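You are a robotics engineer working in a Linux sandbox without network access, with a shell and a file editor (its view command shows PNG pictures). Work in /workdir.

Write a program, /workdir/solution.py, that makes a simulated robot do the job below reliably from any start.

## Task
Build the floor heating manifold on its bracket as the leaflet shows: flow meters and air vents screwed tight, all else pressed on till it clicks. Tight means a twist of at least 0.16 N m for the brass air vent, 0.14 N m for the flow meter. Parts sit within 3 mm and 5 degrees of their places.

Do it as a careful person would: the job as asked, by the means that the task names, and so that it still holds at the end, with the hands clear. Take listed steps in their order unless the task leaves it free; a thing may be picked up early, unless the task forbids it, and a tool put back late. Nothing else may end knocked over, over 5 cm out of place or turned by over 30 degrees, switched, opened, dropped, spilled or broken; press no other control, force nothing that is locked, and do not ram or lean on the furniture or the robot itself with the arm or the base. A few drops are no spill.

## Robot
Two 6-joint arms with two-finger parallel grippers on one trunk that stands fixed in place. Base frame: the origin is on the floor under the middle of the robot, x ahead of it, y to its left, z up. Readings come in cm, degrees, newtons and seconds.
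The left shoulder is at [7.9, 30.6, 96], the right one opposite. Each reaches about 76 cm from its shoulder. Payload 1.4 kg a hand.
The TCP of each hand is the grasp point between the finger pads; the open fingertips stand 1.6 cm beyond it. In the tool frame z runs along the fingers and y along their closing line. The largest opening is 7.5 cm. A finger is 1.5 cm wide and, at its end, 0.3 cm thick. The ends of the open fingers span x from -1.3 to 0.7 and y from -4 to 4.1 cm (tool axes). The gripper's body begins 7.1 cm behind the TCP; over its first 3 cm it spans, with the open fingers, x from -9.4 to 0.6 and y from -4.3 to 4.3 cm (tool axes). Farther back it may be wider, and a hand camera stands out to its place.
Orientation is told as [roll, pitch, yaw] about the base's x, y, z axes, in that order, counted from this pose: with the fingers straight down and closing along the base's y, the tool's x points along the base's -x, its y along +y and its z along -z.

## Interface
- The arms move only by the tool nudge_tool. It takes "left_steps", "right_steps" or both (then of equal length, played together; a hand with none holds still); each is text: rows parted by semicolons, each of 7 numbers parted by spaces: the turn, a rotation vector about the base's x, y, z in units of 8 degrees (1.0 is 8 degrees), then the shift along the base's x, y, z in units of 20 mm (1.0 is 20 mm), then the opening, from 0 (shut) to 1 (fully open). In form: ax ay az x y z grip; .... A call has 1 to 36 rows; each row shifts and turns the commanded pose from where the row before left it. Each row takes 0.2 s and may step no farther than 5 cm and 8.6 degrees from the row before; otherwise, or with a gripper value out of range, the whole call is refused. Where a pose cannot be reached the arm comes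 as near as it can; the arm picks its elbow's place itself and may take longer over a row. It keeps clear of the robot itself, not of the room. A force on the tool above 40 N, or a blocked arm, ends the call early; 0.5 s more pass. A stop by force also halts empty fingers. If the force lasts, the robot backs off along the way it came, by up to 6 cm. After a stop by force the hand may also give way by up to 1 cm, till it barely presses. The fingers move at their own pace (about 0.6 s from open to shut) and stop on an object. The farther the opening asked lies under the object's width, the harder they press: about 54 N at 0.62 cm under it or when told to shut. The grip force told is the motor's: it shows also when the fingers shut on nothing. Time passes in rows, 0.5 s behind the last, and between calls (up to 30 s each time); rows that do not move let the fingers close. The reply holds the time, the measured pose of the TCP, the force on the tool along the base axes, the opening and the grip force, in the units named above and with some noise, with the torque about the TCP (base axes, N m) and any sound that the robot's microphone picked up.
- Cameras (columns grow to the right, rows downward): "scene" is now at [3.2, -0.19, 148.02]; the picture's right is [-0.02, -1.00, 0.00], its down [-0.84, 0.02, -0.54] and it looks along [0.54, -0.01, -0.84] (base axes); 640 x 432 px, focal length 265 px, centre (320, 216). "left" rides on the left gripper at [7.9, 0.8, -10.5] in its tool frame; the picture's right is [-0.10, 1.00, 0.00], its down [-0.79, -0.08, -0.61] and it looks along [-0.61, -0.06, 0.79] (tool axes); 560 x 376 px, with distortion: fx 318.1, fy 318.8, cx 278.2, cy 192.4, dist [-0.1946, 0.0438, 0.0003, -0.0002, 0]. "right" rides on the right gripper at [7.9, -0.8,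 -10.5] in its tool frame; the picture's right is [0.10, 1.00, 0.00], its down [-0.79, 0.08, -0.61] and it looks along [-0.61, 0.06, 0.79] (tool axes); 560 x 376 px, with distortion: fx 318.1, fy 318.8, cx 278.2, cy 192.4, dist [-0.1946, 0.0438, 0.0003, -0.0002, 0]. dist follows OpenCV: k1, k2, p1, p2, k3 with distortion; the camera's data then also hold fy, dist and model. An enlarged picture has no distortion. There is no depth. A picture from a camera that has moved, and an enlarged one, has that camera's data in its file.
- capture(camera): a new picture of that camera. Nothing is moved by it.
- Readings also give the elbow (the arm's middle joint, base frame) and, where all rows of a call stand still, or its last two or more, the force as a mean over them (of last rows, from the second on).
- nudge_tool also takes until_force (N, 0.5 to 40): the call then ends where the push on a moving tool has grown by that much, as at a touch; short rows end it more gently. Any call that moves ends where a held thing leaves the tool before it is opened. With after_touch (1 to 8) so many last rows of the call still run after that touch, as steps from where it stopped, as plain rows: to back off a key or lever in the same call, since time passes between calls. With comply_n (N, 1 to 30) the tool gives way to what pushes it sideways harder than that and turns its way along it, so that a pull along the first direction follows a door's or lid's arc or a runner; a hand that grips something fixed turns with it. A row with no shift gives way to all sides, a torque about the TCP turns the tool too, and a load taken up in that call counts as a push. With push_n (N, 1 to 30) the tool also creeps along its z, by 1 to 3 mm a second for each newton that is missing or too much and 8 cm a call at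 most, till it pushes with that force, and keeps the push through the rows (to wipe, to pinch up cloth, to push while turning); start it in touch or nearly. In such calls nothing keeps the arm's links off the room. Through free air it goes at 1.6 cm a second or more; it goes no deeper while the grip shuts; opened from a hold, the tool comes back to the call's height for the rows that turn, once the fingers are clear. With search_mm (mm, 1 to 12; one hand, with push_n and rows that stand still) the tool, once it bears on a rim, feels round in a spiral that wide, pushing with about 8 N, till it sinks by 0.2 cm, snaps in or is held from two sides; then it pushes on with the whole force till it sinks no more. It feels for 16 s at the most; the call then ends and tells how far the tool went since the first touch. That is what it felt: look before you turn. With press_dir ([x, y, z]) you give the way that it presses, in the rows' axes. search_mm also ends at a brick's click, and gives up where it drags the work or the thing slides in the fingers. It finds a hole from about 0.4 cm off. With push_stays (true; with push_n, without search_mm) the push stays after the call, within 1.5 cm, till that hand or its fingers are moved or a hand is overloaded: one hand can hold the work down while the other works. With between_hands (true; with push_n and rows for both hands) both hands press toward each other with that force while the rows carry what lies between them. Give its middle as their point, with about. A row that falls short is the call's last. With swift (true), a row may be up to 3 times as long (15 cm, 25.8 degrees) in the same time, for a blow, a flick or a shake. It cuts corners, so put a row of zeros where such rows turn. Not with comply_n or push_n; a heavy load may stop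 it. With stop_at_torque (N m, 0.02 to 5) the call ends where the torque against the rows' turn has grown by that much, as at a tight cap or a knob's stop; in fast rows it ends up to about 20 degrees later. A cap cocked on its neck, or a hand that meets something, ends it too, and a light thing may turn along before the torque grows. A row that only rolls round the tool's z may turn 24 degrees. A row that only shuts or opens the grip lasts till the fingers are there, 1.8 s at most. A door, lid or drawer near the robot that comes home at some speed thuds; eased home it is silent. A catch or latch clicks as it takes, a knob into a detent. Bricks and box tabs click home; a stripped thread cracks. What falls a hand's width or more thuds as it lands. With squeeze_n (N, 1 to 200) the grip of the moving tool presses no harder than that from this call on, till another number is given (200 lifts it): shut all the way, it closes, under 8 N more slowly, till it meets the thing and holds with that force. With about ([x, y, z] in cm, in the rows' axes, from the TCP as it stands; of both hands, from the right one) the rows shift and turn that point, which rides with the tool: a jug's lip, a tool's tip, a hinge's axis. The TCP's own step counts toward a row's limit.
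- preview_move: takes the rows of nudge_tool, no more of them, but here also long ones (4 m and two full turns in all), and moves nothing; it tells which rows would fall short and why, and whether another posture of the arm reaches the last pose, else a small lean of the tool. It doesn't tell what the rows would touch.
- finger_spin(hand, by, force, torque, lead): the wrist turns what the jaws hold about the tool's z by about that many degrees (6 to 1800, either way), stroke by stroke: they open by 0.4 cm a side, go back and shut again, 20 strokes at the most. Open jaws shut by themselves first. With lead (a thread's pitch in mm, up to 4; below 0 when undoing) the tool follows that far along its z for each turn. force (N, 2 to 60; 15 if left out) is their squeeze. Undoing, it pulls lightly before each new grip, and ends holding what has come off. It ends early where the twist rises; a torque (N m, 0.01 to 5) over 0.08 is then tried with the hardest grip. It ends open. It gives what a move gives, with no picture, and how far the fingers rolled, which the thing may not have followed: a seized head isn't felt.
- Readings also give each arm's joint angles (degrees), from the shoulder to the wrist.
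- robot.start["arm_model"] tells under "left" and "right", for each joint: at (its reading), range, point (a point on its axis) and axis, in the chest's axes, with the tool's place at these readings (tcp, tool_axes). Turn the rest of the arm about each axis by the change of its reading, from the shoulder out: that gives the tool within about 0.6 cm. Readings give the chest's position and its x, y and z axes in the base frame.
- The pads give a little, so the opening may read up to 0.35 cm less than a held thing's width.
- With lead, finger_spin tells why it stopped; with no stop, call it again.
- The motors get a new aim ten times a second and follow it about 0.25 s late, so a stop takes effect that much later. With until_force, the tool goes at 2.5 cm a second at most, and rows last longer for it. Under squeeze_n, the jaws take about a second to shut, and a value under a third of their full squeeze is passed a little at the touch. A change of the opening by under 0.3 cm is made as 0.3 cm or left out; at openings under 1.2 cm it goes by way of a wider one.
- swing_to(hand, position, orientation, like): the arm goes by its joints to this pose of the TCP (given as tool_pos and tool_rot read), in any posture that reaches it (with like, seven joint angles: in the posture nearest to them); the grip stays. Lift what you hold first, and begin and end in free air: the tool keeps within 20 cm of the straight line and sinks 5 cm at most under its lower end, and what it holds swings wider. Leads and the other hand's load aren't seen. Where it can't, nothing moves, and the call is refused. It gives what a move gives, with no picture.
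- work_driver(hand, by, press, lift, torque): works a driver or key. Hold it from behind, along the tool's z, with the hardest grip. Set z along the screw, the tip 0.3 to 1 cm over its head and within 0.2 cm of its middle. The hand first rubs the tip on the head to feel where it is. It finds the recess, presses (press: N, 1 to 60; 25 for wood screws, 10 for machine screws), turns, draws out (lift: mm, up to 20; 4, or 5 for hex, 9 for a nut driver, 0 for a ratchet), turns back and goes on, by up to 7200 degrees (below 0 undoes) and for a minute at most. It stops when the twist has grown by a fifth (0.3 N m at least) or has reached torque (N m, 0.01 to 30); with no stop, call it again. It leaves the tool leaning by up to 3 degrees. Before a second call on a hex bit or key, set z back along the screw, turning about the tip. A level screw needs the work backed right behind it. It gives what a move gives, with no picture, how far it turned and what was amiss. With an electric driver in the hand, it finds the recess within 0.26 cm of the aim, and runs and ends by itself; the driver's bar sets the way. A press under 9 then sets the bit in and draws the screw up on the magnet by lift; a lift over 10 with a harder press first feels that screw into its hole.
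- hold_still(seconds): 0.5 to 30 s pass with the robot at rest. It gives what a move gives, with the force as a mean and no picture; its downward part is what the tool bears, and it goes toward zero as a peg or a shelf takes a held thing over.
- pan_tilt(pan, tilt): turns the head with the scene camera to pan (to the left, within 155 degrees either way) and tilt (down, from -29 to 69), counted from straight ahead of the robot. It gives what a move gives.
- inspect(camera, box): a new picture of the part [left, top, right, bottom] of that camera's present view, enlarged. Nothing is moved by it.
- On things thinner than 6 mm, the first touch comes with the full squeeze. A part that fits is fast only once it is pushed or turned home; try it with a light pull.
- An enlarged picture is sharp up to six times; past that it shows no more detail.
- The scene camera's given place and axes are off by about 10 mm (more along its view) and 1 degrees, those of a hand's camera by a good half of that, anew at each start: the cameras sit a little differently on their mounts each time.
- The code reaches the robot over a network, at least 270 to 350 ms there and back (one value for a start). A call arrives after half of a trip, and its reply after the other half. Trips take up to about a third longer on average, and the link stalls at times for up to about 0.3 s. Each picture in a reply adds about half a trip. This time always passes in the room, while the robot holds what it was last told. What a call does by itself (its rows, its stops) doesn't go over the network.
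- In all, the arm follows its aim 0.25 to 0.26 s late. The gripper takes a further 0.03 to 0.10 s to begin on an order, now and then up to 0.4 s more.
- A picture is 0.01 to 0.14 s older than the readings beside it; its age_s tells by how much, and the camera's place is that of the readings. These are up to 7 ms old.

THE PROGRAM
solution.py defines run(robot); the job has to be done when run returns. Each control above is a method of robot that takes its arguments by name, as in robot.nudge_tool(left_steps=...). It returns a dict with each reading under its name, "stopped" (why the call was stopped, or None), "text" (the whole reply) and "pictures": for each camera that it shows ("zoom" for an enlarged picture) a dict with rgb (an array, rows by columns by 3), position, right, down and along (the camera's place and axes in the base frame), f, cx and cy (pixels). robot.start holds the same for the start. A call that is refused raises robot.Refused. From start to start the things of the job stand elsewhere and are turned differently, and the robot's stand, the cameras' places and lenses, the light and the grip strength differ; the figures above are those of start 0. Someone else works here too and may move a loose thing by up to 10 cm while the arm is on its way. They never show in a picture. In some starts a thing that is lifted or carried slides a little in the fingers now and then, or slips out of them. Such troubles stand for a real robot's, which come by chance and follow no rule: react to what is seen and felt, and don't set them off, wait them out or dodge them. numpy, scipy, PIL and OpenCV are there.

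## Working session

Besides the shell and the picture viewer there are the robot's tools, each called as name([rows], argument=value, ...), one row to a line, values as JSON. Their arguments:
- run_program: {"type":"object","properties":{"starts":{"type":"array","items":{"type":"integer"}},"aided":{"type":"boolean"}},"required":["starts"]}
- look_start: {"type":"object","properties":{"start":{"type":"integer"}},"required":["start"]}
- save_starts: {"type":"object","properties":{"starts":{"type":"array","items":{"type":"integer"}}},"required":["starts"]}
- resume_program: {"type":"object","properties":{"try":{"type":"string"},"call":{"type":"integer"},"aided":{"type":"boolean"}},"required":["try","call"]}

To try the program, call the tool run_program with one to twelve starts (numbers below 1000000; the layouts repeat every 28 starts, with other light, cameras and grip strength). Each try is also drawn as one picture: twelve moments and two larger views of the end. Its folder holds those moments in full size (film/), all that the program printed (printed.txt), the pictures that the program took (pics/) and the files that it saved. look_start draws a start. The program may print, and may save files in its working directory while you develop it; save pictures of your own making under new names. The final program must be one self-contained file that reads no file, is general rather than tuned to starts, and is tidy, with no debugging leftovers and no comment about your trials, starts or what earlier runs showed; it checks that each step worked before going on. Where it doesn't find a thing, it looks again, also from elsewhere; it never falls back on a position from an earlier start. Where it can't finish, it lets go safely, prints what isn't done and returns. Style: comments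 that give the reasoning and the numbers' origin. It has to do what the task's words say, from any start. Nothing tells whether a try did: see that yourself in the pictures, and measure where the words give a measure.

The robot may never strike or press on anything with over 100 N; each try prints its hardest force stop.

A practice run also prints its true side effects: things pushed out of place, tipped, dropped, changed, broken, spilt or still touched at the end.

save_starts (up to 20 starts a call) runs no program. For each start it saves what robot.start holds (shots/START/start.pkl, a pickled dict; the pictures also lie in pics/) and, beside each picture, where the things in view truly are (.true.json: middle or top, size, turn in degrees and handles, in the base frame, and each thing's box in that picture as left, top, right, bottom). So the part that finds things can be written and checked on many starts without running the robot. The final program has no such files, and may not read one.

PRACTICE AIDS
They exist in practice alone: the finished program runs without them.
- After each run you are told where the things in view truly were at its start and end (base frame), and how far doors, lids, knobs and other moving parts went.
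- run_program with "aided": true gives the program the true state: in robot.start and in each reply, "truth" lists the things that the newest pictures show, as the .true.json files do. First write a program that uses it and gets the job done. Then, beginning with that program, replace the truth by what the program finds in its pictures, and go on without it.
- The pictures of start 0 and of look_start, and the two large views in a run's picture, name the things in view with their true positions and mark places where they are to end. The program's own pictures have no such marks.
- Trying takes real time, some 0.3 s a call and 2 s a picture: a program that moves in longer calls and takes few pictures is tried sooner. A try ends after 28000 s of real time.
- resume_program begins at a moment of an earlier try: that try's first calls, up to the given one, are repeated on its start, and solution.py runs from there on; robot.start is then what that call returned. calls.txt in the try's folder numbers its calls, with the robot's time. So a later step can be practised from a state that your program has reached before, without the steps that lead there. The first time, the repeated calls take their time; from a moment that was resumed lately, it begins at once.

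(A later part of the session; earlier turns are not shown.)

```bash
cd /workdir; cat src/00_base.py src/30_chain.py src/40_arm.py
```

```text
from collections import namedtuple
from contextlib import suppress
from functools import cache
from itertools import product

import cv2
import numpy as np
from scipy.spatial import ConvexHull, cKDTree
from scipy.spatial.transform import Rotation

UP = np.array([0.0, 0.0, 1.0])
FINGERS_DOWN = np.diag([-1.0, 1.0, -1.0])       # the tool's axes at roll = pitch = yaw = 0


# ---------------------------------------------------------------- poses (4 x 4, cm and degrees)

def rot(vector):
    """The rotation by a rotation vector in degrees."""
    return cv2.Rodrigues(np.radians(np.asarray(vector, float)))[0]


def rotvec(R):
    return np.degrees(Rotation.from_matrix(R).as_rotvec())


def pose(position=(0, 0, 0), R=None):
    T = np.eye(4)
    T[:3, 3] = position
    if R is not None:
        T[:3, :3] = R
    return T


def flat(position, yaw=0.0):
    return pose(position, rot([0, 0, yaw]))


def inv(T):
    return pose(-T[:3, :3].T @ T[:3, 3], T[:3, :3].T)


def carry(T, points):
    return np.asarray(points, float) @ T[:3, :3].T + T[:3, 3]


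def nudged(T, step, about=None):
    """T turned by step[3:] about a point (its own origin if none is given) and shifted by step[:3]."""
    about = T[:3, 3] if about is None else np.asarray(about, float)
    R = rot(step[3:])
    return pose(about - R @ about + step[:3], R) @ T


def lifted(T, height):
    return pose(height * UP) @ T


def gap(goal, T):
    """The step for nudged() that takes T to goal."""
    return np.r_[goal[:3, 3] - T[:3, 3], rotvec(goal[:3, :3] @ T[:3, :3].T)]


def norm(v):
    return float(np.linalg.norm(v))


def unit(v):
    return np.asarray(v, float) / np.linalg.norm(v, axis=-1, keepdims=True)


def yaw_of(T):
    return float(np.degrees(np.arctan2(T[1, 0], T[0, 0])))


def lean_of(T):
    return float(np.degrees(np.arccos(np.clip(T[2, 2], -1, 1))))


def wrap(angle):
    return (angle + 180.0) % 360.0 - 180.0


def attitude(azimuth, tilt):
    """Tool axes with a level closing line, the fingers raised by tilt from straight down toward azimuth."""
    return rot([0, 0, azimuth]) @ rot([0, -tilt, 0]) @ FINGERS_DOWN



# ---------------------------------------------------------------- an arm's joints

def turn_about(axis, a, b):
    """The angle that turns a onto b about the axis."""
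    return np.degrees(np.arctan2(axis @ np.cross(a, b), a @ b - (axis @ a) * (axis @ b)))


class Chain:
    """The six joints of one arm as robot.start's arm_model tells them: swivel, three pitches, wrist yaw, roll."""

    def __init__(self, model, chest):
        moving = self.moving = [i for i, axis in enumerate(model['axis']) if norm(axis) > 0.5]
        self.rest = np.array(model['at'])[moving]
        self.limits = np.array(model['range'])[moving]
        self.points = np.array(model['point'])[moving] + chest
        self.axes = unit(np.array(model['axis'])[moving])
        axes = Rotation.from_matrix(np.array(model['tool_axes']).T).as_matrix()
        self.tool = pose(np.array(model['tcp']) + chest, axes)
        # The axes of the last two joints meet in the wrist's centre.
        self.wrist = self.points[5] + self.axes[5] * (self.axes[5] @ (self.points[4] - self.points[5]))

    def frames(self, q):
        """The tool's pose, and a point on each joint's axis with that axis."""
        R, shift, points, axes = np.eye(3), np.zeros(3), [], []
        for point, axis, angle in zip(self.points, self.axes, q - self.rest):
            points.append(R @ point + shift)
            axes.append(R @ axis)
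            R = R @ rot(axis * angle)
            shift = points[-1] - R @ point
        return pose(shift, R) @ self.tool, np.array(points), np.array(axes)

    def forward(self, q):
        return self.frames(q)[0]

    def levers(self, q, point):
        """For each joint, how a point that rides on the tool moves (cm) and turns as the joint turns a radian."""
        _, points, axes = self.frames(q)
        return np.hstack([np.cross(axes, point - points), axes])

    def inverse(self, T):
        """The joint angles for a pose of the tool, with the elbow up, or straight if the pose is too far off."""
        (base, shoulder, elbow, hinge), (swivel, pitch, yaw, roll) = self.points[:4], self.axes[[0, 1, 4, 5]]
        motion = T @ inv(self.tool)
        q0 = turn_about(swivel, self.wrist - base, carry(motion, self.wrist) - base)
        motion = nudged(motion, np.r_[0, 0, 0, -q0 * swivel], base)
        new_roll = motion[:3, :3] @ roll
        new_yaw = unit(np.cross(pitch, new_roll)) * np.sign(yaw @ np.cross(pitch, roll))
        total = turn_about(pitch, yaw, new_yaw)
        R = rot(total * pitch)
        q4 = turn_about(new_yaw, R @ roll, new_roll)
        q5 = turn_about(new_roll, new_yaw, motion[:3, :3] @ yaw)
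        span = carry(motion, self.wrist) + R @ (hinge - self.wrist) - shoulder
        upper, fore = elbow - shoulder, hinge - elbow
        cosine = (span @ span - upper @ upper - fore @ fore) / (2 * norm(upper) * norm(fore))
        q2 = np.degrees(np.arccos(np.clip(cosine, -1, 1))) - turn_about(pitch, upper, fore)
        q1 = turn_about(pitch, upper + rot(q2 * pitch) @ fore, span)
        q = self.rest + [q0, q1, q2, total - q1 - q2, q4, q5]
        middle = self.limits.mean(1)
        return middle + wrap(q - middle)


# ---------------------------------------------------------------- moving an arm, and knowing where it truly is

OPENING = 7.5                                   # the gripper's largest opening
STRAIGHT = 14                                   # the elbow's reading when the arm is stretched out
DRAG = np.array([0.08, 0.35, 0.15, 0.6, 0.55, 0.55])    # degrees that friction keeps each joint behind its aim
SAG = np.array([1, 2, 4, 4.5, 3, 4.5])          # the most that a joint lags in free air, beyond that
STIFFNESS = np.array([230, 330, 310, 11.8, 10, 10])     # N m per radian with which each joint seeks its aim
DROOP = np.array([0, -0.012, 0, -0.04, 0, 0])   # degrees that the hand's weight bends a joint, per cm of lever
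FLEX = np.array([0, 2, 2, 50, 50, 0]) * 1e-4    # the same for a load, per N cm
# What may differ between the read and the true pose, as standard deviations: the joints' zeros, their droop,
# the arm's stand, the hand on its wrist, and a rest that holds only near the posture where it was seen.
ERRORS = np.r_[0.7, 0.7, 0.7, 2.0, 2.0, 2.0, 0, 0.01, 0.01, 0.02, 0.02, 0,
               1.2, 1.2, 0.3, 0.4, 0.4, 1.0, 0.05, 0.05, 0.05, 0.2, 0.2, 0.2, 0.07, 0.07, 0.05, 0.15, 0.15, 0.15]


class Trouble(Exception):
    """A step did not go as meant; the text says what was seen."""


class Arm:
    """One arm with its hand and camera. Poses given to and by it are true ones, as far as its pictures have told."""

    def __init__(self, robot, side):
        self.robot, self.side, self.reply = robot, side, robot.start
        self.chain = Chain(robot.start['arm_model'][side], np.array(robot.start['chest position']))
        self.aim = self.goal = self.joints()
        self.limits = self.chain.limits + [1, -1]
        self.limits[2, 0] = STRAIGHT + 1
        self.bias, self.way = np.zeros(6), np.zeros(6)
        self.opening, self.squeeze = min(self.width(), OPENING), 200
        self.first_view = View(robot.start['pictures'][side])
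        self.told_mount = inv(self.chain.forward(self.aim)) @ self.first_view.read
        self.mount = camera_mount(side)
        self.held, self.hold = None, None      # the thing in the fingers, and its pose in the tool's frame
        self.heard = ''                         # the sounds during its moves, since this was last cleared
        self.load = 0.0                         # the weight that hangs on the fingers (N)
        self.snags = []                         # the poses at which something has stopped it
        self.lost = False                       # since a stop, it is not known just where its command is
        self.errors, self.cov, self.seen_at = np.zeros(len(ERRORS)), np.diag(ERRORS ** 2), self.aim

    # ---- readings

    def joints(self):
        """The joint angles, which are read to 0.1 degree, refined by the TCP, which is read to 0.1 mm."""
        q = np.array(self.reply[self.side + '_joint angles'])[self.chain.moving]
        at = self.chain.forward(q)[:3, 3]
        return q + np.degrees(np.linalg.pinv(self.chain.levers(q, at)[:, :3].T)
                              @ (self.reply[self.side + '_tool_pos'] - at))

    def width(self):
        return self.reply[self.side + '_gripper_width']

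    def force(self):
        return np.array(self.reply.get(self.side + '_mean force', self.reply[self.side + '_force']))

    def twist(self, point):
        """The torque on the tool (N m) about the upright through this point."""
        lever = (self.here()[:3, 3] - point) / 100
        return self.reply[self.side + '_torque'][2] + np.cross(lever, self.force())[2]

    def listen(self, reply):
        self.heard += ' '.join(line for line in reply['text'].split('\n') if line.startswith('heard'))
        return reply

    def clicked(self):
        return 'snap' in self.heard or 'click' in self.heard

    def here(self):
        return self.pose_at(self.joints())

    # ---- the true pose: a Kalman filter over ERRORS, fed by pictures of things that stand fixed

    def fading(self, q):
        """How much of each error carries over from the last picture's posture to q."""
        return np.r_[np.ones(len(ERRORS) - 6), np.full(6, np.exp(-norm(q - self.seen_at) / 60))]

    def pose_at(self, q, errors=None):
        zeros, droop, stand, wrist, rest = (self.errors * self.fading(q) if errors is None else errors).reshape(5, 6)
        T, points, axes = self.chain.frames(q)
        levers = np.cross(axes, carry(T, [-3, 0, -13]) - points)[:, 2]      # of the hand's centre of mass
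        bend = (DROOP + droop) * levers - self.load * FLEX * np.cross(axes, T[:3, 3] - points)[:, 2]
        T = nudged(self.chain.forward(q + zeros + bend), stand, (55, 0, 80))
        return nudged(T @ nudged(np.eye(4), wrist), rest)

    def joints_for(self, T, rounds=3):
        """The joint readings at which the tool truly is at T, or as near to it as the arm stretches."""
        q = self.chain.inverse(T)
        for _ in range(rounds):
            q = self.chain.inverse(T @ inv(self.pose_at(q)) @ self.chain.forward(q))
        return q

    def outlook(self, q):
        """The errors carried over to q, their covariance, and how the pose depends on them."""
        fading = self.fading(q)
        errors = self.errors * fading
        cov = self.cov * np.outer(fading, fading) + np.diag(ERRORS ** 2 * (1 - fading ** 2))
        T = self.pose_at(q, errors)
        slopes = np.array([gap(self.pose_at(q, errors + step), T) for step in 1e-3 * np.eye(len(errors))]).T / 1e-3
        return errors, cov, slopes

    def doubt(self, q):
        """The standard deviations of the true pose at q."""
        _, cov, slopes = self.outlook(q)
        return np.sqrt(np.diag(slopes @ cov @ slopes.T))

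    def learn(self, q, T, noise):
        """Takes in that the tool was seen at T, with this covariance, when the joints read q."""
        errors, cov, slopes = self.outlook(q)
        gain = cov @ slopes.T @ np.linalg.inv(slopes @ cov @ slopes.T + noise)
        self.errors = errors + gain @ gap(T, self.pose_at(q, errors))
        self.cov, self.seen_at = cov - gain @ slopes @ cov, q

    def look(self, thing=None):
        """A picture of the hand's camera, enlarged round a thing if one is given, and the joint readings at it."""
        if thing:
            seen = carry(inv(self.here() @ self.mount) @ thing.pose, thing.shape.middle())
            box = self.first_view.box_round(seen, 1.5 * (thing.shape.size() + 2))
            picture = self.listen(self.robot.inspect(camera=self.side, box=box))['pictures']['zoom']
        else:
            picture = self.listen(self.robot.capture(camera=self.side))['pictures'][self.side]
        view = View(picture)
        return view, self.chain.inverse(view.read @ inv(self.told_mount))

    # ---- moving

    def send(self, aims, rest=0, **options):
        """Commands these joint angles, a row each, and then so many rows of rest."""
        rows, T = [], self.chain.forward(self.aim)
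        for aim in aims:
            step = gap(self.chain.forward(aim), T)
            parts = int(max(norm(step[:3]) / 4.9, norm(step[3:]) / 8.5)) + 1       # a row's limits
            rows += [np.r_[step[3:] / 8, step[:3] / 2] / parts] * parts
            self.aim, T = aim, self.chain.forward(aim)
        rows = [' '.join('%.5f' % v for v in (*row, self.opening / OPENING)) for row in rows + [np.zeros(6)] * rest]
        for i in range(0, len(rows), 36):
            try:
                self.reply = self.listen(self.robot.nudge_tool(**{self.side + '_steps': ';'.join(rows[i:i + 36])},
                                                               squeeze_n=self.squeeze, **options))
                short = 'out of reach' in self.reply['text']
                stopped, self.lost = self.reply['stopped'] or (aims and short and 'fell short of a row'), self.lost or short
            except self.robot.Refused as refusal:
                stopped = 'refused: %s' % refusal
            if stopped:
                self.goal, self.lost = self.joints(), True
                self.snags += [self.here()] if 'force' in stopped or 'blocked' in stopped else []
                raise Trouble('%s arm %s' % (self.side, stopped))
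        if self.held and self.width() < 1:      # the thinnest grip is 1.6 cm wide
            raise Trouble('the %s has left the fingers' % self.held.name)

    def jump(self, q):
        """Commands these joint angles outright, not as a step from the last command."""
        T, like = self.chain.forward(q), np.zeros(len(self.reply[self.side + '_joint angles']))
        like[self.chain.moving] = q
        angles = Rotation.from_matrix(T[:3, :3] @ FINGERS_DOWN.T).as_euler('xyz', degrees=True)
        with suppress(self.robot.Refused):
            self.reply = self.listen(self.robot.swing_to(
                hand=self.side, position=T[:3, 3].tolist(), orientation=angles.tolist(), like=like.tolist()))
            self.lost = bool(self.reply['stopped'])
        self.aim = self.goal = self.joints() if self.lost else q
        self.bias, self.way = np.zeros(6), np.zeros(6)

    def follow(self, path, push=(0, 0, 0), rest=2, **options):
        """Leads the joints along path, aiming ahead by their drag, and by what makes the tool push (N) at the end."""
        if self.lost:
            # A stop puts the command where the tool was, but that springs on by some degrees before it is read.
            self.jump(self.joints())
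        aims = []
        for end in path:
            # Near the stretch the hand strays up to 2 cm from its readings, unless the elbow moves the slower the
            # straighter it is: 8 degrees a row when bent by 45, and 2 when bent by 22.
            bends = np.maximum(np.array([self.goal[2], end[2]]) - STRAIGHT, 10)
            for q in np.linspace(self.goal, end, int(250 * np.ptp(1 / bends)) + 2)[1:]:
                self.way = np.clip(self.way + (q - self.goal) / 0.04, -1, 1)
                self.goal = q
                aim = q + self.bias + DRAG * self.way + self.strain(q, self.load * UP + push)
                aims.append(np.clip(aim, *self.limits.T))
        self.send(aims, rest, **options)

    def strain(self, q, force):
        """How far beyond q the joints must aim for the fingertips to exert this force (N)."""
        levers = self.chain.levers(q, carry(self.chain.forward(q), [0, 0, 1]))[:, :3] / 100
        return np.degrees(levers @ force / STIFFNESS)

    def paced(self, path_at, pace):
        """Rows along a path given from 0 to 1, with at most pace cm or twice that in degrees, easing in and out."""
        marks = [self.chain.forward(path_at(s)) for s in np.linspace(0, 1, 5)]
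        length = sum(max(norm(step[:3]), norm(step[3:]) / 2) for step in map(gap, marks[1:], marks))
        count = int(1.4 * length / pace) + 1
        share = np.arange(1, count + 1) / count
        return [path_at(s) for s in share - 0.4 * np.sin(2 * np.pi * share) / (2 * np.pi)]

    def within_reach(self, T):
        """The joint angles for T. At the end of its reach the hand may nod about its fingertips by a few degrees."""
        for nod in sorted(np.arange(-6, 6.1, 0.5), key=abs):
            q = self.joints_for(T @ nudged(np.eye(4), np.r_[0, 0, 0, 0, nod, 0], [0, 0, 1]))
            if q[2] > STRAIGHT + 4 and np.all(q > self.limits[:, 0]) and np.all(q < self.limits[:, 1]):
                return q
        raise Trouble('%s arm cannot reach %s' % (self.side, T[:3, 3].round(1)))

    def straight(self, goal, pace=2.0, start=None):
        """Joint angles for rows along the straight line to the goal."""
        start = self.pose_at(self.goal) if start is None else start
        step = gap(goal, start)
        return self.paced(lambda s: self.within_reach(nudged(start, s * step)), pace)

    def toward(self, goal, pace=2.0):
        """The same, but only as far as the arm reaches."""
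        start = self.pose_at(self.goal)
        for share in (1, 0.75, 0.5, 0.25):
            with suppress(Trouble):
                return self.straight(nudged(start, share * gap(goal, start)), pace)
        return []

    def swing(self, start, end, pace):
        """Joint angles for rows that turn the wrist's joints evenly. The others lead the TCP on an even spiral round
        the shoulder, which keeps it as far from the robot's body as the ends are."""
        base = self.chain.points[0]
        first, last = (self.chain.forward(q)[:3, 3] - base for q in (start, end))
        turn = turn_about(UP, first, last) * UP

        def at(share):
            q = start + share * (end - start)
            target = base + rot(share * turn) @ ((1 - share) * first + share * rot(-turn) @ last)
            for _ in range(3):
                tcp = self.chain.forward(q)[:3, 3]
                q[:3] += np.degrees(np.linalg.solve(self.chain.levers(q, tcp)[:3, :3].T, target - tcp))
                q[2] = max(q[2], min(start[2], end[2], STRAIGHT + 15))
            return q

        return self.paced(at, pace)

    def move(self, path, rest=2):
        """Follows a path through free air. About half of what the joints then lack is sag, and is aimed off."""
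        self.follow(path, rest=rest)
        if rest:
            q = self.joints()
            self.bias, self.goal = np.clip(self.bias + 0.45 * (self.goal - q), -SAG, SAG), q

    def hand(self, opening, squeeze=200):
        self.opening, self.squeeze = opening, squeeze
        self.send([], rest=1)
```

```bash
cd /workdir; cat src/70_job.py src/55_survey.py
```

```text
# ---------------------------------------------------------------- the job

# The parts that the leaflet shows in one picture may be mounted in any order: if one kind cannot be got at, the
# other is done first, which makes room.
STAGES = (('blue bar', 'red bar'), ('flow meter', 'air vent'), ('collar',), ('valve head',), ('red thermometer', 'blue thermometer'))
ROUNDS, TRIES = 3, 3                            # for each stage, and for each step within a round


def steps(bracket):
    """The leaflet's steps in their order, as (part, its place in words, its seat)."""
    blue, red = (bracket @ pose(RAILS[colour]) for colour in ('blue', 'red'))
    ports = list(zip(('left', 'middle', 'right'), PORTS))
    bars = (('red', red), ('blue', blue))
    return ([('blue bar', 'front rail', blue), ('red bar', 'rear rail', red)]
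            + [('flow meter', word + ' socket', red @ pose([0, y, BODY + 0.1])) for word, y in ports]
            + [('air vent', word + ' bar', bar @ pose([0, VENT_PORT, BODY + 0.1])) for word, bar in bars]
            + [('collar', word + ' meter', red @ pose([0, y, BODY + 1.3])) for word, y in ports]
            + [('valve head', word + ' boss', blue @ pose([0, y, BODY + 0.45])) for word, y in ports]
            + [(word + ' thermometer', word + ' bar', bar @ pose([0, POCKET, BODY + 0.1])) for word, bar in bars])


class Job(Fitter):
    """Builds the manifold step by step; a step that goes wrong is tried again from a fresh look at the table."""

    def prepare(self):
        for arm in self.arms.values():
            self.calibrate_mount(arm)
            self.park(arm)
        bracket = self.find_bracket()
        self.steps, self.mishap = steps(bracket), None
        for arm in self.arms.values():
            self.make_way_for(arm)
            self.calibrate(arm, bracket)
        self.survey()

    def bring(self, plan, seat):
        """Takes a part and sets it loosely into this place. Gives the seat, turned the way the part is held: as
        seen and as felt."""
        arm, thing, fitting = plan.arm, plan.thing, FITTINGS[plan.thing.name]
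        self.take(plan)
        turned, arm.heard = regripped(seat, plan), ''
        if thing.stands_in(seat) and (thing.pose - seat)[2, 3] < fitting.throat:
            felt = self.felt(arm, turned)
        else:
            self.lift(arm)
            self.travel(arm, lifted(turned, fitting.clear + 1.2) @ inv(arm.hold))
            if fitting.clear > fitting.rim + 0.2:
                self.align(arm, turned, fitting.clear + 0.5)
            felt = self.enter(arm, turned)
        thing.pose, thing.aloft = lifted(seat, fitting.loose), False
        return turned, felt

    def stopovers(self, name, seat):
        """Free holes in which such a part can stand while it changes hands."""
        kin = [other for other in FITTINGS if FITTINGS[other] == FITTINGS[name] and not SHAPES[name].large()]
        return [place for part, _, place in self.steps if part in kin and place is not seat
                and all(norm(thing.pose[:3, 3] - place[:3, 3]) > 1 for thing in self.things)]

    def relay(self, name, seat, least):
        """Where one arm cannot well reach both a part and its seat, the part is first put within the other's reach."""
        legs = []
        for place in self.stopovers(name, seat):
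            first = self.plan(self.named(name), place)
            second = first and self.plan([Thing(name, lifted(place, FITTINGS[name].loose))], seat)
            if second and min(first.merit, second.merit) > least:
                legs.append((min(first.merit, second.merit), first, place))
        if legs:
            _, first, place = max(legs, key=lambda leg: leg[0])
            self.bring(first, place)
            self.release(first.arm, opening_for(first.grip.width))
        return bool(legs)

    def lays(self, thing, seat):
        """Poses in which the part could be laid down, the most promising first, each with its promise: a bar on its
        rest, another part well within the bare table near the robot, from where it can be brought to its seat."""
        others = [other for other in self.things if other is not thing and not other.shape.slab]
        if thing.shape.large():
            # Upright is best. On its side it is best far from the bracket, with its bosses turned toward the robot.
            lays = [((0.1 + 0.001 * abs(turn) if lean else 1) + 0.005 * x,
                     rest.pose @ flat([x, 0, RIBS + BODY / 2], turn) @ pose(R=rot([0, lean, 0])) @ pose(-BODY / 2 * UP))
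                    for rest, lean, x in product(self.named('rest'), FALLEN[thing.name][1], (4, 0, -4)) for turn in {0, lean / 5}]
            return sorted((lay for lay in lays if room(carry(lay[1], thing.shape.hull()), others) > 1.5), key=lambda lay: -lay[0])
        spots = {np.argmax(np.minimum(self.leeway, 6) - 0.25 * np.linalg.norm(self.bare - [41, y, TABLE], axis=1))
                 for y in range(-36, 37, 12)}
        ways = [(arm, grip, *self.settings(arm, grip, [thing], seat)) for arm in self.arms.values() for grip in GRIPS[thing.name]]
        lays = []
        for spot, lean, heading in product(self.bare[list(spots)], FALLEN[thing.name][1], range(0, 360, 30)):
            T = flat(spot, heading) @ pose(R=rot([0, lean, 0])) @ pose(-thing.shape.middle())
            T = lifted(T, TABLE - carry(T, thing.shape.hull())[:, 2].min())
            if room(carry(T, thing.shape.hull()), self.obstacles(thing)[1:]) > 1.5:
                onward = [np.minimum(comforts(arm, T, grip, 2.5, self.obstacles(thing), tilts, [0])[:, 0], sets.max(1)).max()
                          for arm, grip, tilts, sets in ways if len(tilts)]
                # Short ways count more: the part is carried low and not near the table's edges.
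                lays.append(((0.1 + min(max(onward, default=0), 0.5)) * np.exp(-norm(spot - thing.middle()) / 40), T))
        return sorted(lays, key=lambda lay: -lay[0])

    def turning(self, thing, seat):
        """The best way to pick up a fallen part and lay it down anew, as (plan, its new pose); None if there is none."""
        picks, best, tilts = [], None, np.arange(-180, 180, 5)
        for arm, grip in product(self.arms.values(), FALLEN[thing.name][0]):
            # Across its axis a part can be gripped from all round, from end to end only in one way.
            around = np.arange(-180, 180, 15) if lean_of(grip.frame) < 1 else np.zeros(1, int)
            takes = np.minimum(comforts(arm, thing.pose, grip, 2.5, self.obstacles(), tilts, around), 0.6)
            picks += [(arm, grip, around, tilts[takes.any(1)], takes[takes.any(1)])] if takes.any() else []
        for promise, T in self.lays(thing, seat) if picks else ():
            if best and best[0].merit > 0.5 * promise:
                break
            for arm, grip, around, tilts, takes in picks:
                # A bar keeps its heading in the hand; a turned part is spun so that the closing line is level.
                sides = around if thing.shape.large() else around[around % 180 == 0]
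                puts = comforts(arm, T, grip, 2.5, self.obstacles(thing), tilts, sides, looking=False)
                if thing.shape.large():
                    takes = puts = np.minimum(takes, puts)
                both = np.minimum(takes.max(1), puts.max(1)) * promise
                k = both.argmax()
                if both[k] > (best[0].merit if best else 0):
                    best = Plan(both[k], arm, thing, grip, tilts[k], around[takes[k].argmax()], sides[puts[k].argmax()], None), T
        return best

    def turn_over(self, things, seat):
        """The hand must come at a part in the same way when it takes it and when it sets it. If the part lies so
        that this cannot be, it is laid down in a better way."""
        for thing in things:
            turning = thing.name in FALLEN and self.turning(thing, seat)
            if turning:
                self.take(turning[0])
                self.put(turning[0].arm, regripped(turning[1], turning[0]))
                return True
        return False

    def choose(self, name, seat):
        """The way to bring a part to this seat; one that stands there already comes first."""
        things = [thing for thing in self.named(name) if thing.stands_in(seat)] or self.named(name)
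        if not things:
            raise Trouble('no %s is in sight' % name)
        plan = self.plan(things, seat)
        for _ in range(3):
            if plan and (plan.merit > 0.15 or things[0].stands_in(seat)):
                break
            if not (self.relay(name, seat, plan.merit + 0.1 if plan else -1)
                    or self.turn_over([thing for thing in things if not (plan and thing.level)], seat)):
                break
            plan = self.plan(things, seat)
        if not plan:
            raise Trouble('no hand can bring the %s to its place' % name)
        return plan

    def mount(self, name, seat):
        arm, thing = None, next((thing for thing in self.named(name) if thing.caught and thing.stands_in(seat)), None)
        if not thing:
            plan = self.choose(name, seat)
            arm, thing = plan.arm, plan.thing
            turned, felt = self.bring(plan, seat)
            if name in THREADED:
                self.start_thread(arm, turned, felt, plan.end_azimuth - plan.set_azimuth)
            else:
                self.press(arm, felt)
            self.release(arm, opening_for(plan.grip.width))
        if name in THREADED:
            arm = self.screw(thing, seat, arm)
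        thing.pose = seat
        self.inspect(arm, thing)
        thing.fixed = True

    def free_hands(self):
        """Sets back what a hand still holds, unless it stands in its hole, and takes both hands clear."""
        for arm in self.arms.values():
            with suppress(Trouble):
                if arm.held:
                    arm.hand(0, arm.squeeze)    # this tells if the fingers are empty
                    if arm.held.aloft:
                        self.put(arm, arm.held.pose)
            with suppress(Trouble):
                if arm.opening < 1 or self.clearance(arm, arm.here()) < 1:
                    self.release(arm, opening_for(arm.width()) if arm.opening < 1 else arm.opening)
            with suppress(Trouble):
                self.park(arm)

    def recover(self, name, seat):
        """After a mishap the part may be anywhere, also in its hole or a neighbouring one."""
        self.things = [thing for thing in self.things if thing.name != name or thing.fixed or thing.caught or thing.level]
        for place in [seat] + self.stopovers(name, seat):
            if self.missing(name) and not any(thing.stands_in(place) and thing.name == name for thing in self.things):
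                thing = self.occupant(name, place, {0.0, FITTINGS[name].loose, FITTINGS[name].rim})
                self.things += [thing] if thing else []
        self.survey(wanted=name)

    def do_step(self, name, where, seat):
        """Mounts one part, looking at the table anew after each mishap. Tells whether it is in its place."""
        for _ in range(TRIES):
            try:
                if self.mishap:
                    self.recover(*self.mishap)
                self.mishap = None
                self.mount(name, seat)
                return True
            except Trouble as trouble:
                print('%s, %s: %s' % (name, where, trouble))
                self.mishap = self.mishap or (name, seat)
                self.free_hands()
        return False

    def build(self):
        """Does the stages in their order, up to the first that cannot be finished. Gives the steps that are left."""
        try:
            self.prepare()
        except Trouble as trouble:
            print(trouble)
            self.free_hands()
            return steps(np.eye(4))
        left = self.steps
        for stage in STAGES:
            for name in stage * ROUNDS:
                for step in [step for step in left if step[0] == name]:
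                    if not self.do_step(*step):
                        break
                    left = [other for other in left if other is not step]
            if any(step[0] in stage for step in left):
                break
        self.free_hands()
        return left


def run(robot):
    left = Job(robot).build()
    print('Not done: ' + '; '.join('%s (%s)' % step[:2] for step in left) if left else 'The manifold is built.')


# ---------------------------------------------------------------- finding what is on the table

# For each kind of thing, their number, and how high its origin stands above the table as delivered: on the bars'
# rest, or sunk in the drilled block. The plainest to see come first.
KIT = {'blue bar': (1, RIBS), 'red bar': (1, RIBS), 'block': (1, 0), 'blue thermometer': (1, 0.2), 'red thermometer': (1, 0.2),
       'valve head': (3, 0), 'air vent': (2, 1.4), 'collar': (3, 0), 'flow meter': (3, 1.4)}
SURE, LIKELY, FAINT = 0.5, 0.38, 0.2            # merits: things in plain view have 0.5 to 0.9, chance fits up to 0.45
ZONES = ((52, 24, TABLE), (52, -5, TABLE), (52, -34, TABLE))    # the middles of three pictures that cover the table


class Surveyor(Cell):
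    """Finds things with the head's camera, and makes sure of the doubtful ones with a hand's."""

    def head_shot(self, point, width):
        """An enlarged picture round a point, about so many cm wide there."""
        box = self.scene.box_round(carry(inv(self.head), point), width)
        return Shot(View(self.robot.inspect(camera='scene', box=box)['pictures']['zoom']), self.head, self.cast)

    def find_bracket(self):
        """The bracket on the level table is the datum: the head camera's pose is corrected to agree with it."""
        shape = SHAPES['bracket']
        rests = [centred(shape, rot([0, 0, yaw]), (TABLE + shape.heart()[2]) * UP) for yaw in range(-40, 41, 4)]
        for pan, y in ((-5, 0), (-5, 25), (-5, -25), (15, 30), (-25, -30)):
            self.robot.pan_tilt(pan=pan, tilt=55)
            self.scene = View(self.robot.capture(camera='scene')['pictures']['scene'])
            self.head, self.cast = self.scene.read, self.scene.rgb.reshape(-1, 3).mean(0)      # a room is grey on the whole
            shot = self.head_shot([55, y, TABLE], 62)
            found = shot.best(shape, shot.sweep(shape, rests), 3, [0.6, 0.6, 0.6, 0.5, 0.5, 3])
            self.note('bracket', [f[0] for f in found])
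            if found and found[0][0] > LIKELY:
                break
        else:
            raise Trouble('the bracket is not in sight')
        _, seen = self.head_shot(shape.middle(found[0][1]), 40).judge(shape, found[0][1], [1, 1, 1, 0.7, 0.7, 1])
        bracket = Thing('bracket', flat([*seen[:2, 3], TABLE], yaw_of(seen)))
        bracket.fixed = True
        self.head = bracket.pose @ inv(seen) @ self.head
        self.things, self.first_shots = [bracket], None
        return bracket.pose

    def occupant(self, name, seat, heights):
        """The part that stands in this seat at one of these heights, or None."""
        shape = SHAPES[name]
        shot = self.head_shot(shape.middle(seat), 44 if shape.large() else 22)
        shot.explain([thing for thing in self.things if thing.fixed], masked=False)
        merit, T = max((shot.judge(shape, lifted(seat, height), [0.15, 0.15, 0.3, 3, 3, 1]) for height in heights),
                       key=lambda found: found[0])
        self.note('occupant', name, merit, gap(T, seat))
        return Thing(name, T) if merit > LIKELY else None

    def missing(self, name):
        return KIT[name][0] - sum(thing.name == name for thing in self.things)

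    def candidates(self, shots, name, rests, sigma):
        """Where things of this kind may be that are not known yet, as (merit, name, pose, shot), the best first."""
        shape, count = SHAPES[name], 2 * self.missing(name) + 4
        found = [(merit, name, T, shot) for shot in shots
                 for merit, T in shot.explain(self.things).best(shape, shot.sweep(shape, rests), count, sigma)]
        return sorted(found, key=lambda candidate: -candidate[0])

    def vacant(self, thing):
        """Whether no known thing is where this one seems to be. Parts may stand in the slabs or seem to."""
        others = [other for other in self.things if thing.shape.slab or not other.shape.slab]
        points = carry(thing.pose, thing.shape.hull() / 2) if thing.shape.slab else thing.middle()[None]
        return room(points, others) > 0.3

    def find_upright(self, shots, name, level):
        """Adds the things of a kind that plainly stand as they were delivered."""
        shape = SHAPES[name]
        yaws = range(-45, 46, 3) if shape.slab else range(30, 151, 3) if shape.large() else [0]
        rests = [centred(shape, rot([0, 0, yaw]), (TABLE + KIT[name][1] + shape.heart()[2]) * UP) for yaw in yaws]
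        for merit, _, T, _ in self.candidates(shots, name, rests, [0.3, 0.3, 0.05, 0.3, 0.3, 2]):
            thing = Thing(name, flat([*T[:2, 3], TABLE + KIT[name][1]], yaw_of(T)), level)
            if merit > (SURE if shape.large() else LIKELY) and self.missing(name) and self.vacant(thing):
                self.things.append(thing)
                self.note('found', name, merit, T[:2, 3], yaw_of(T))

    def go_to_see(self, thing):
        """Takes a hand to where its camera sees the most of a thing. Gives that arm, or None if there is no such place."""
        views = []
        for arm, turn, tilt, distance in product(self.arms.values(), range(-50, 51, 25), (5, 20, 35), (10, 14, 19)):
            ahead = thing.middle() - arm.chain.points[0]
            R = attitude(np.degrees(np.arctan2(ahead[1], ahead[0])) + turn, tilt)
            T = pose(thing.middle() - distance * R @ arm.mount[:3, 2], R)
            if ease(arm, T) > 5 and self.clearance(arm, T, width=OPENING) > 2.5:
                covers = self.covers(arm, T, thing, OPENING)
                seen = Trace(arm.first_view, thing.shape, inv(T @ arm.mount) @ thing.pose, covers).votes.sum()
                views.append((seen * (1 - 0.002 * abs(turn)), arm, T))
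        _, arm, T = max(views, key=lambda view: view[0], default=(0, None, None))
        if arm:
            self.make_way_for(arm)
            arm.opening = OPENING
            self.travel(arm, T)
        return arm

    def hand_shot(self, thing):
        """A shot of a thing from close by, with the camera's colours matched to the head's on the bare table."""
        arm = self.go_to_see(thing)
        if arm is None:
            return None
        view, q = arm.look()
        self.locate_hand(arm, view, q)
        camera = arm.pose_at(q) @ arm.mount
        shot = Shot(view, camera, self.cast, [Thing('fingers', arm.pose_at(q), shape=finger_shape(arm.width()))])
        table = shot.explain(self.things).colour_at(self.bare)
        if table is not None:
            shot.colours = colour_maps(view, self.cast * table / self.green)
        return shot

    def examine(self, far, name, T):
        """One picture tells neither how far off a part is nor which way it points: a hand's adds that, or refutes it."""
        shape = SHAPES[name]
        near = self.hand_shot(Thing(name, T))
        if near is None:
            return
        heart, ticks = carry(T, shape.heart()), np.arange(-3, 4) * 0.3
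        sideways = lattice(ticks, ticks)
        along = np.arange(-4, 4.1, 0.35)[:, None] * unit(heart - far.camera[:3, 3])
        along = (lattice(ticks[1:-1], ticks[1:-1])[:, None] + along).reshape(-1, 3)
        guesses = []
        for R in attitudes(shape):
            for first, P in far.guesses(shape, [centred(shape, R, heart)], sideways):
                guesses += [(first * second, Q) for second, Q in near.guesses(shape, [P], along)]
        found = [(merit * far.judge(shape, P, [0.3, 0.3, 0, 1, 1, 1])[0], merit, P)
                 for merit, P in near.best(shape, guesses, 8, [0.3, 0.3, 0.6, 6, 6, 6], alike=6)]
        both, merit, T = max(found, key=lambda fit: fit[0], default=(0, 0, T))
        self.note('examined', name, both, merit, shape.middle(T), lean_of(T), [(round(f[0], 2), round(lean_of(f[2]))) for f in found])
        thing = Thing(name, T if shape.large() else spun(T))
        if merit > LIKELY - 0.05 and self.vacant(thing):
            # It must rest on something: what is left of a gap or an overlap is the cameras' error.
            over = room(carry(T, shape.hull()), [other for other in self.obstacles() if other.shape.slab])
            thing.pose = lifted(thing.pose, -over * (abs(over) < 0.6))
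            self.things.append(thing)

    def search(self, shots):
        """Looks for the missing parts in these shots, however they lie, and examines the likeliest places."""
        found, tried = [], []
        for name in filter(self.missing, KIT):
            shape = SHAPES[name]
            rests = [centred(shape, R, (TABLE + (5 if shape.large() else 2.5)) * UP) for R in attitudes(shape)]
            found += [] if shape.slab else self.candidates(shots, name, rests, [0.3, 0.3, 0.3, 6, 6, 6])
        for _, name, T, shot in sorted(found, key=lambda candidate: -candidate[0]):
            places = [place for kind, place in tried if kind == name]
            if self.missing(name) and len(places) < 3 + self.missing(name) and all(
                    norm(SHAPES[name].middle(T) - place) > 2.5 for place in places):
                merit, T = shot.explain(self.things).judge(SHAPES[name], T, [0.1, 0.1, 0, 1, 1, 1])
                self.note('candidate', name, merit, SHAPES[name].middle(T), lean_of(T))
                if merit > SURE and SHAPES[name].large():       # its length tells how far off it is
                    self.things.append(Thing(name, T))
                elif merit > FAINT:
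                    tried.append((name, SHAPES[name].middle(T)))
                    self.examine(shot, name, T)

    def survey(self, wanted=None):
        """Drops the loose things that are no longer seen where they were, and finds all that are missing. If that
        leaves no part of the wanted kind, the hands look over the table too."""
        for arm in self.arms.values():
            self.park(arm)
        shots, first = [self.head_shot(zone, 58) for zone in ZONES], self.first_shots is None
        for thing in [thing for thing in self.things if thing.name in KIT and not (thing.fixed or thing.caught)]:
            shot = max(shots, key=lambda shot: shot.margin(thing.middle()))
            shot.explain([other for other in self.things if other is not thing], masked=False)
            merit, T = shot.judge(thing.shape, thing.pose, [0.25, 0.25, 0, 1, 1, 1])
            if merit < (SURE if thing.shape.large() else LIKELY):
                self.things.remove(thing)
                self.note('gone', thing.name, merit, thing.pose[:2, 3])
            elif thing.level:
                thing.pose = flat([*T[:2, 3], thing.pose[2, 3]], yaw_of(T))
        for name in filter(self.missing, KIT):
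            if first or SHAPES[name].large():
                self.find_upright(shots, name, level=first or SHAPES[name].slab)
        bars = self.named('blue bar') + self.named('red bar')
        if first and len(bars) == 2:            # their rest lies under them, for the most part hidden
            self.things.append(Thing('rest', flat([*(bars[0].pose + bars[1].pose)[:2, 3] / 2, TABLE], yaw_of(bars[0].pose))))
        spots = lattice(*map(np.arange, *REACH)) + TABLE * UP
        bare = np.max([shot.explain(self.things).bare(spots) for shot in shots], axis=0) > 0.5
        self.bare, self.leeway = spots[bare], cKDTree(spots[~bare]).query(spots[bare])[0]
        self.green = shots[1].colour_at(self.bare)
        for shot, earlier in zip(shots, self.first_shots or ()):
            shot.discount(earlier)
        self.search(shots)
        self.first_shots = self.first_shots or [shot.explain(self.things) for shot in shots]
        for zone in ZONES:
            if wanted and not self.named(wanted):
                self.search(list(filter(None, [self.hand_shot(Thing(wanted, pose(zone) @ pose([5, 0, 3])))])))
```

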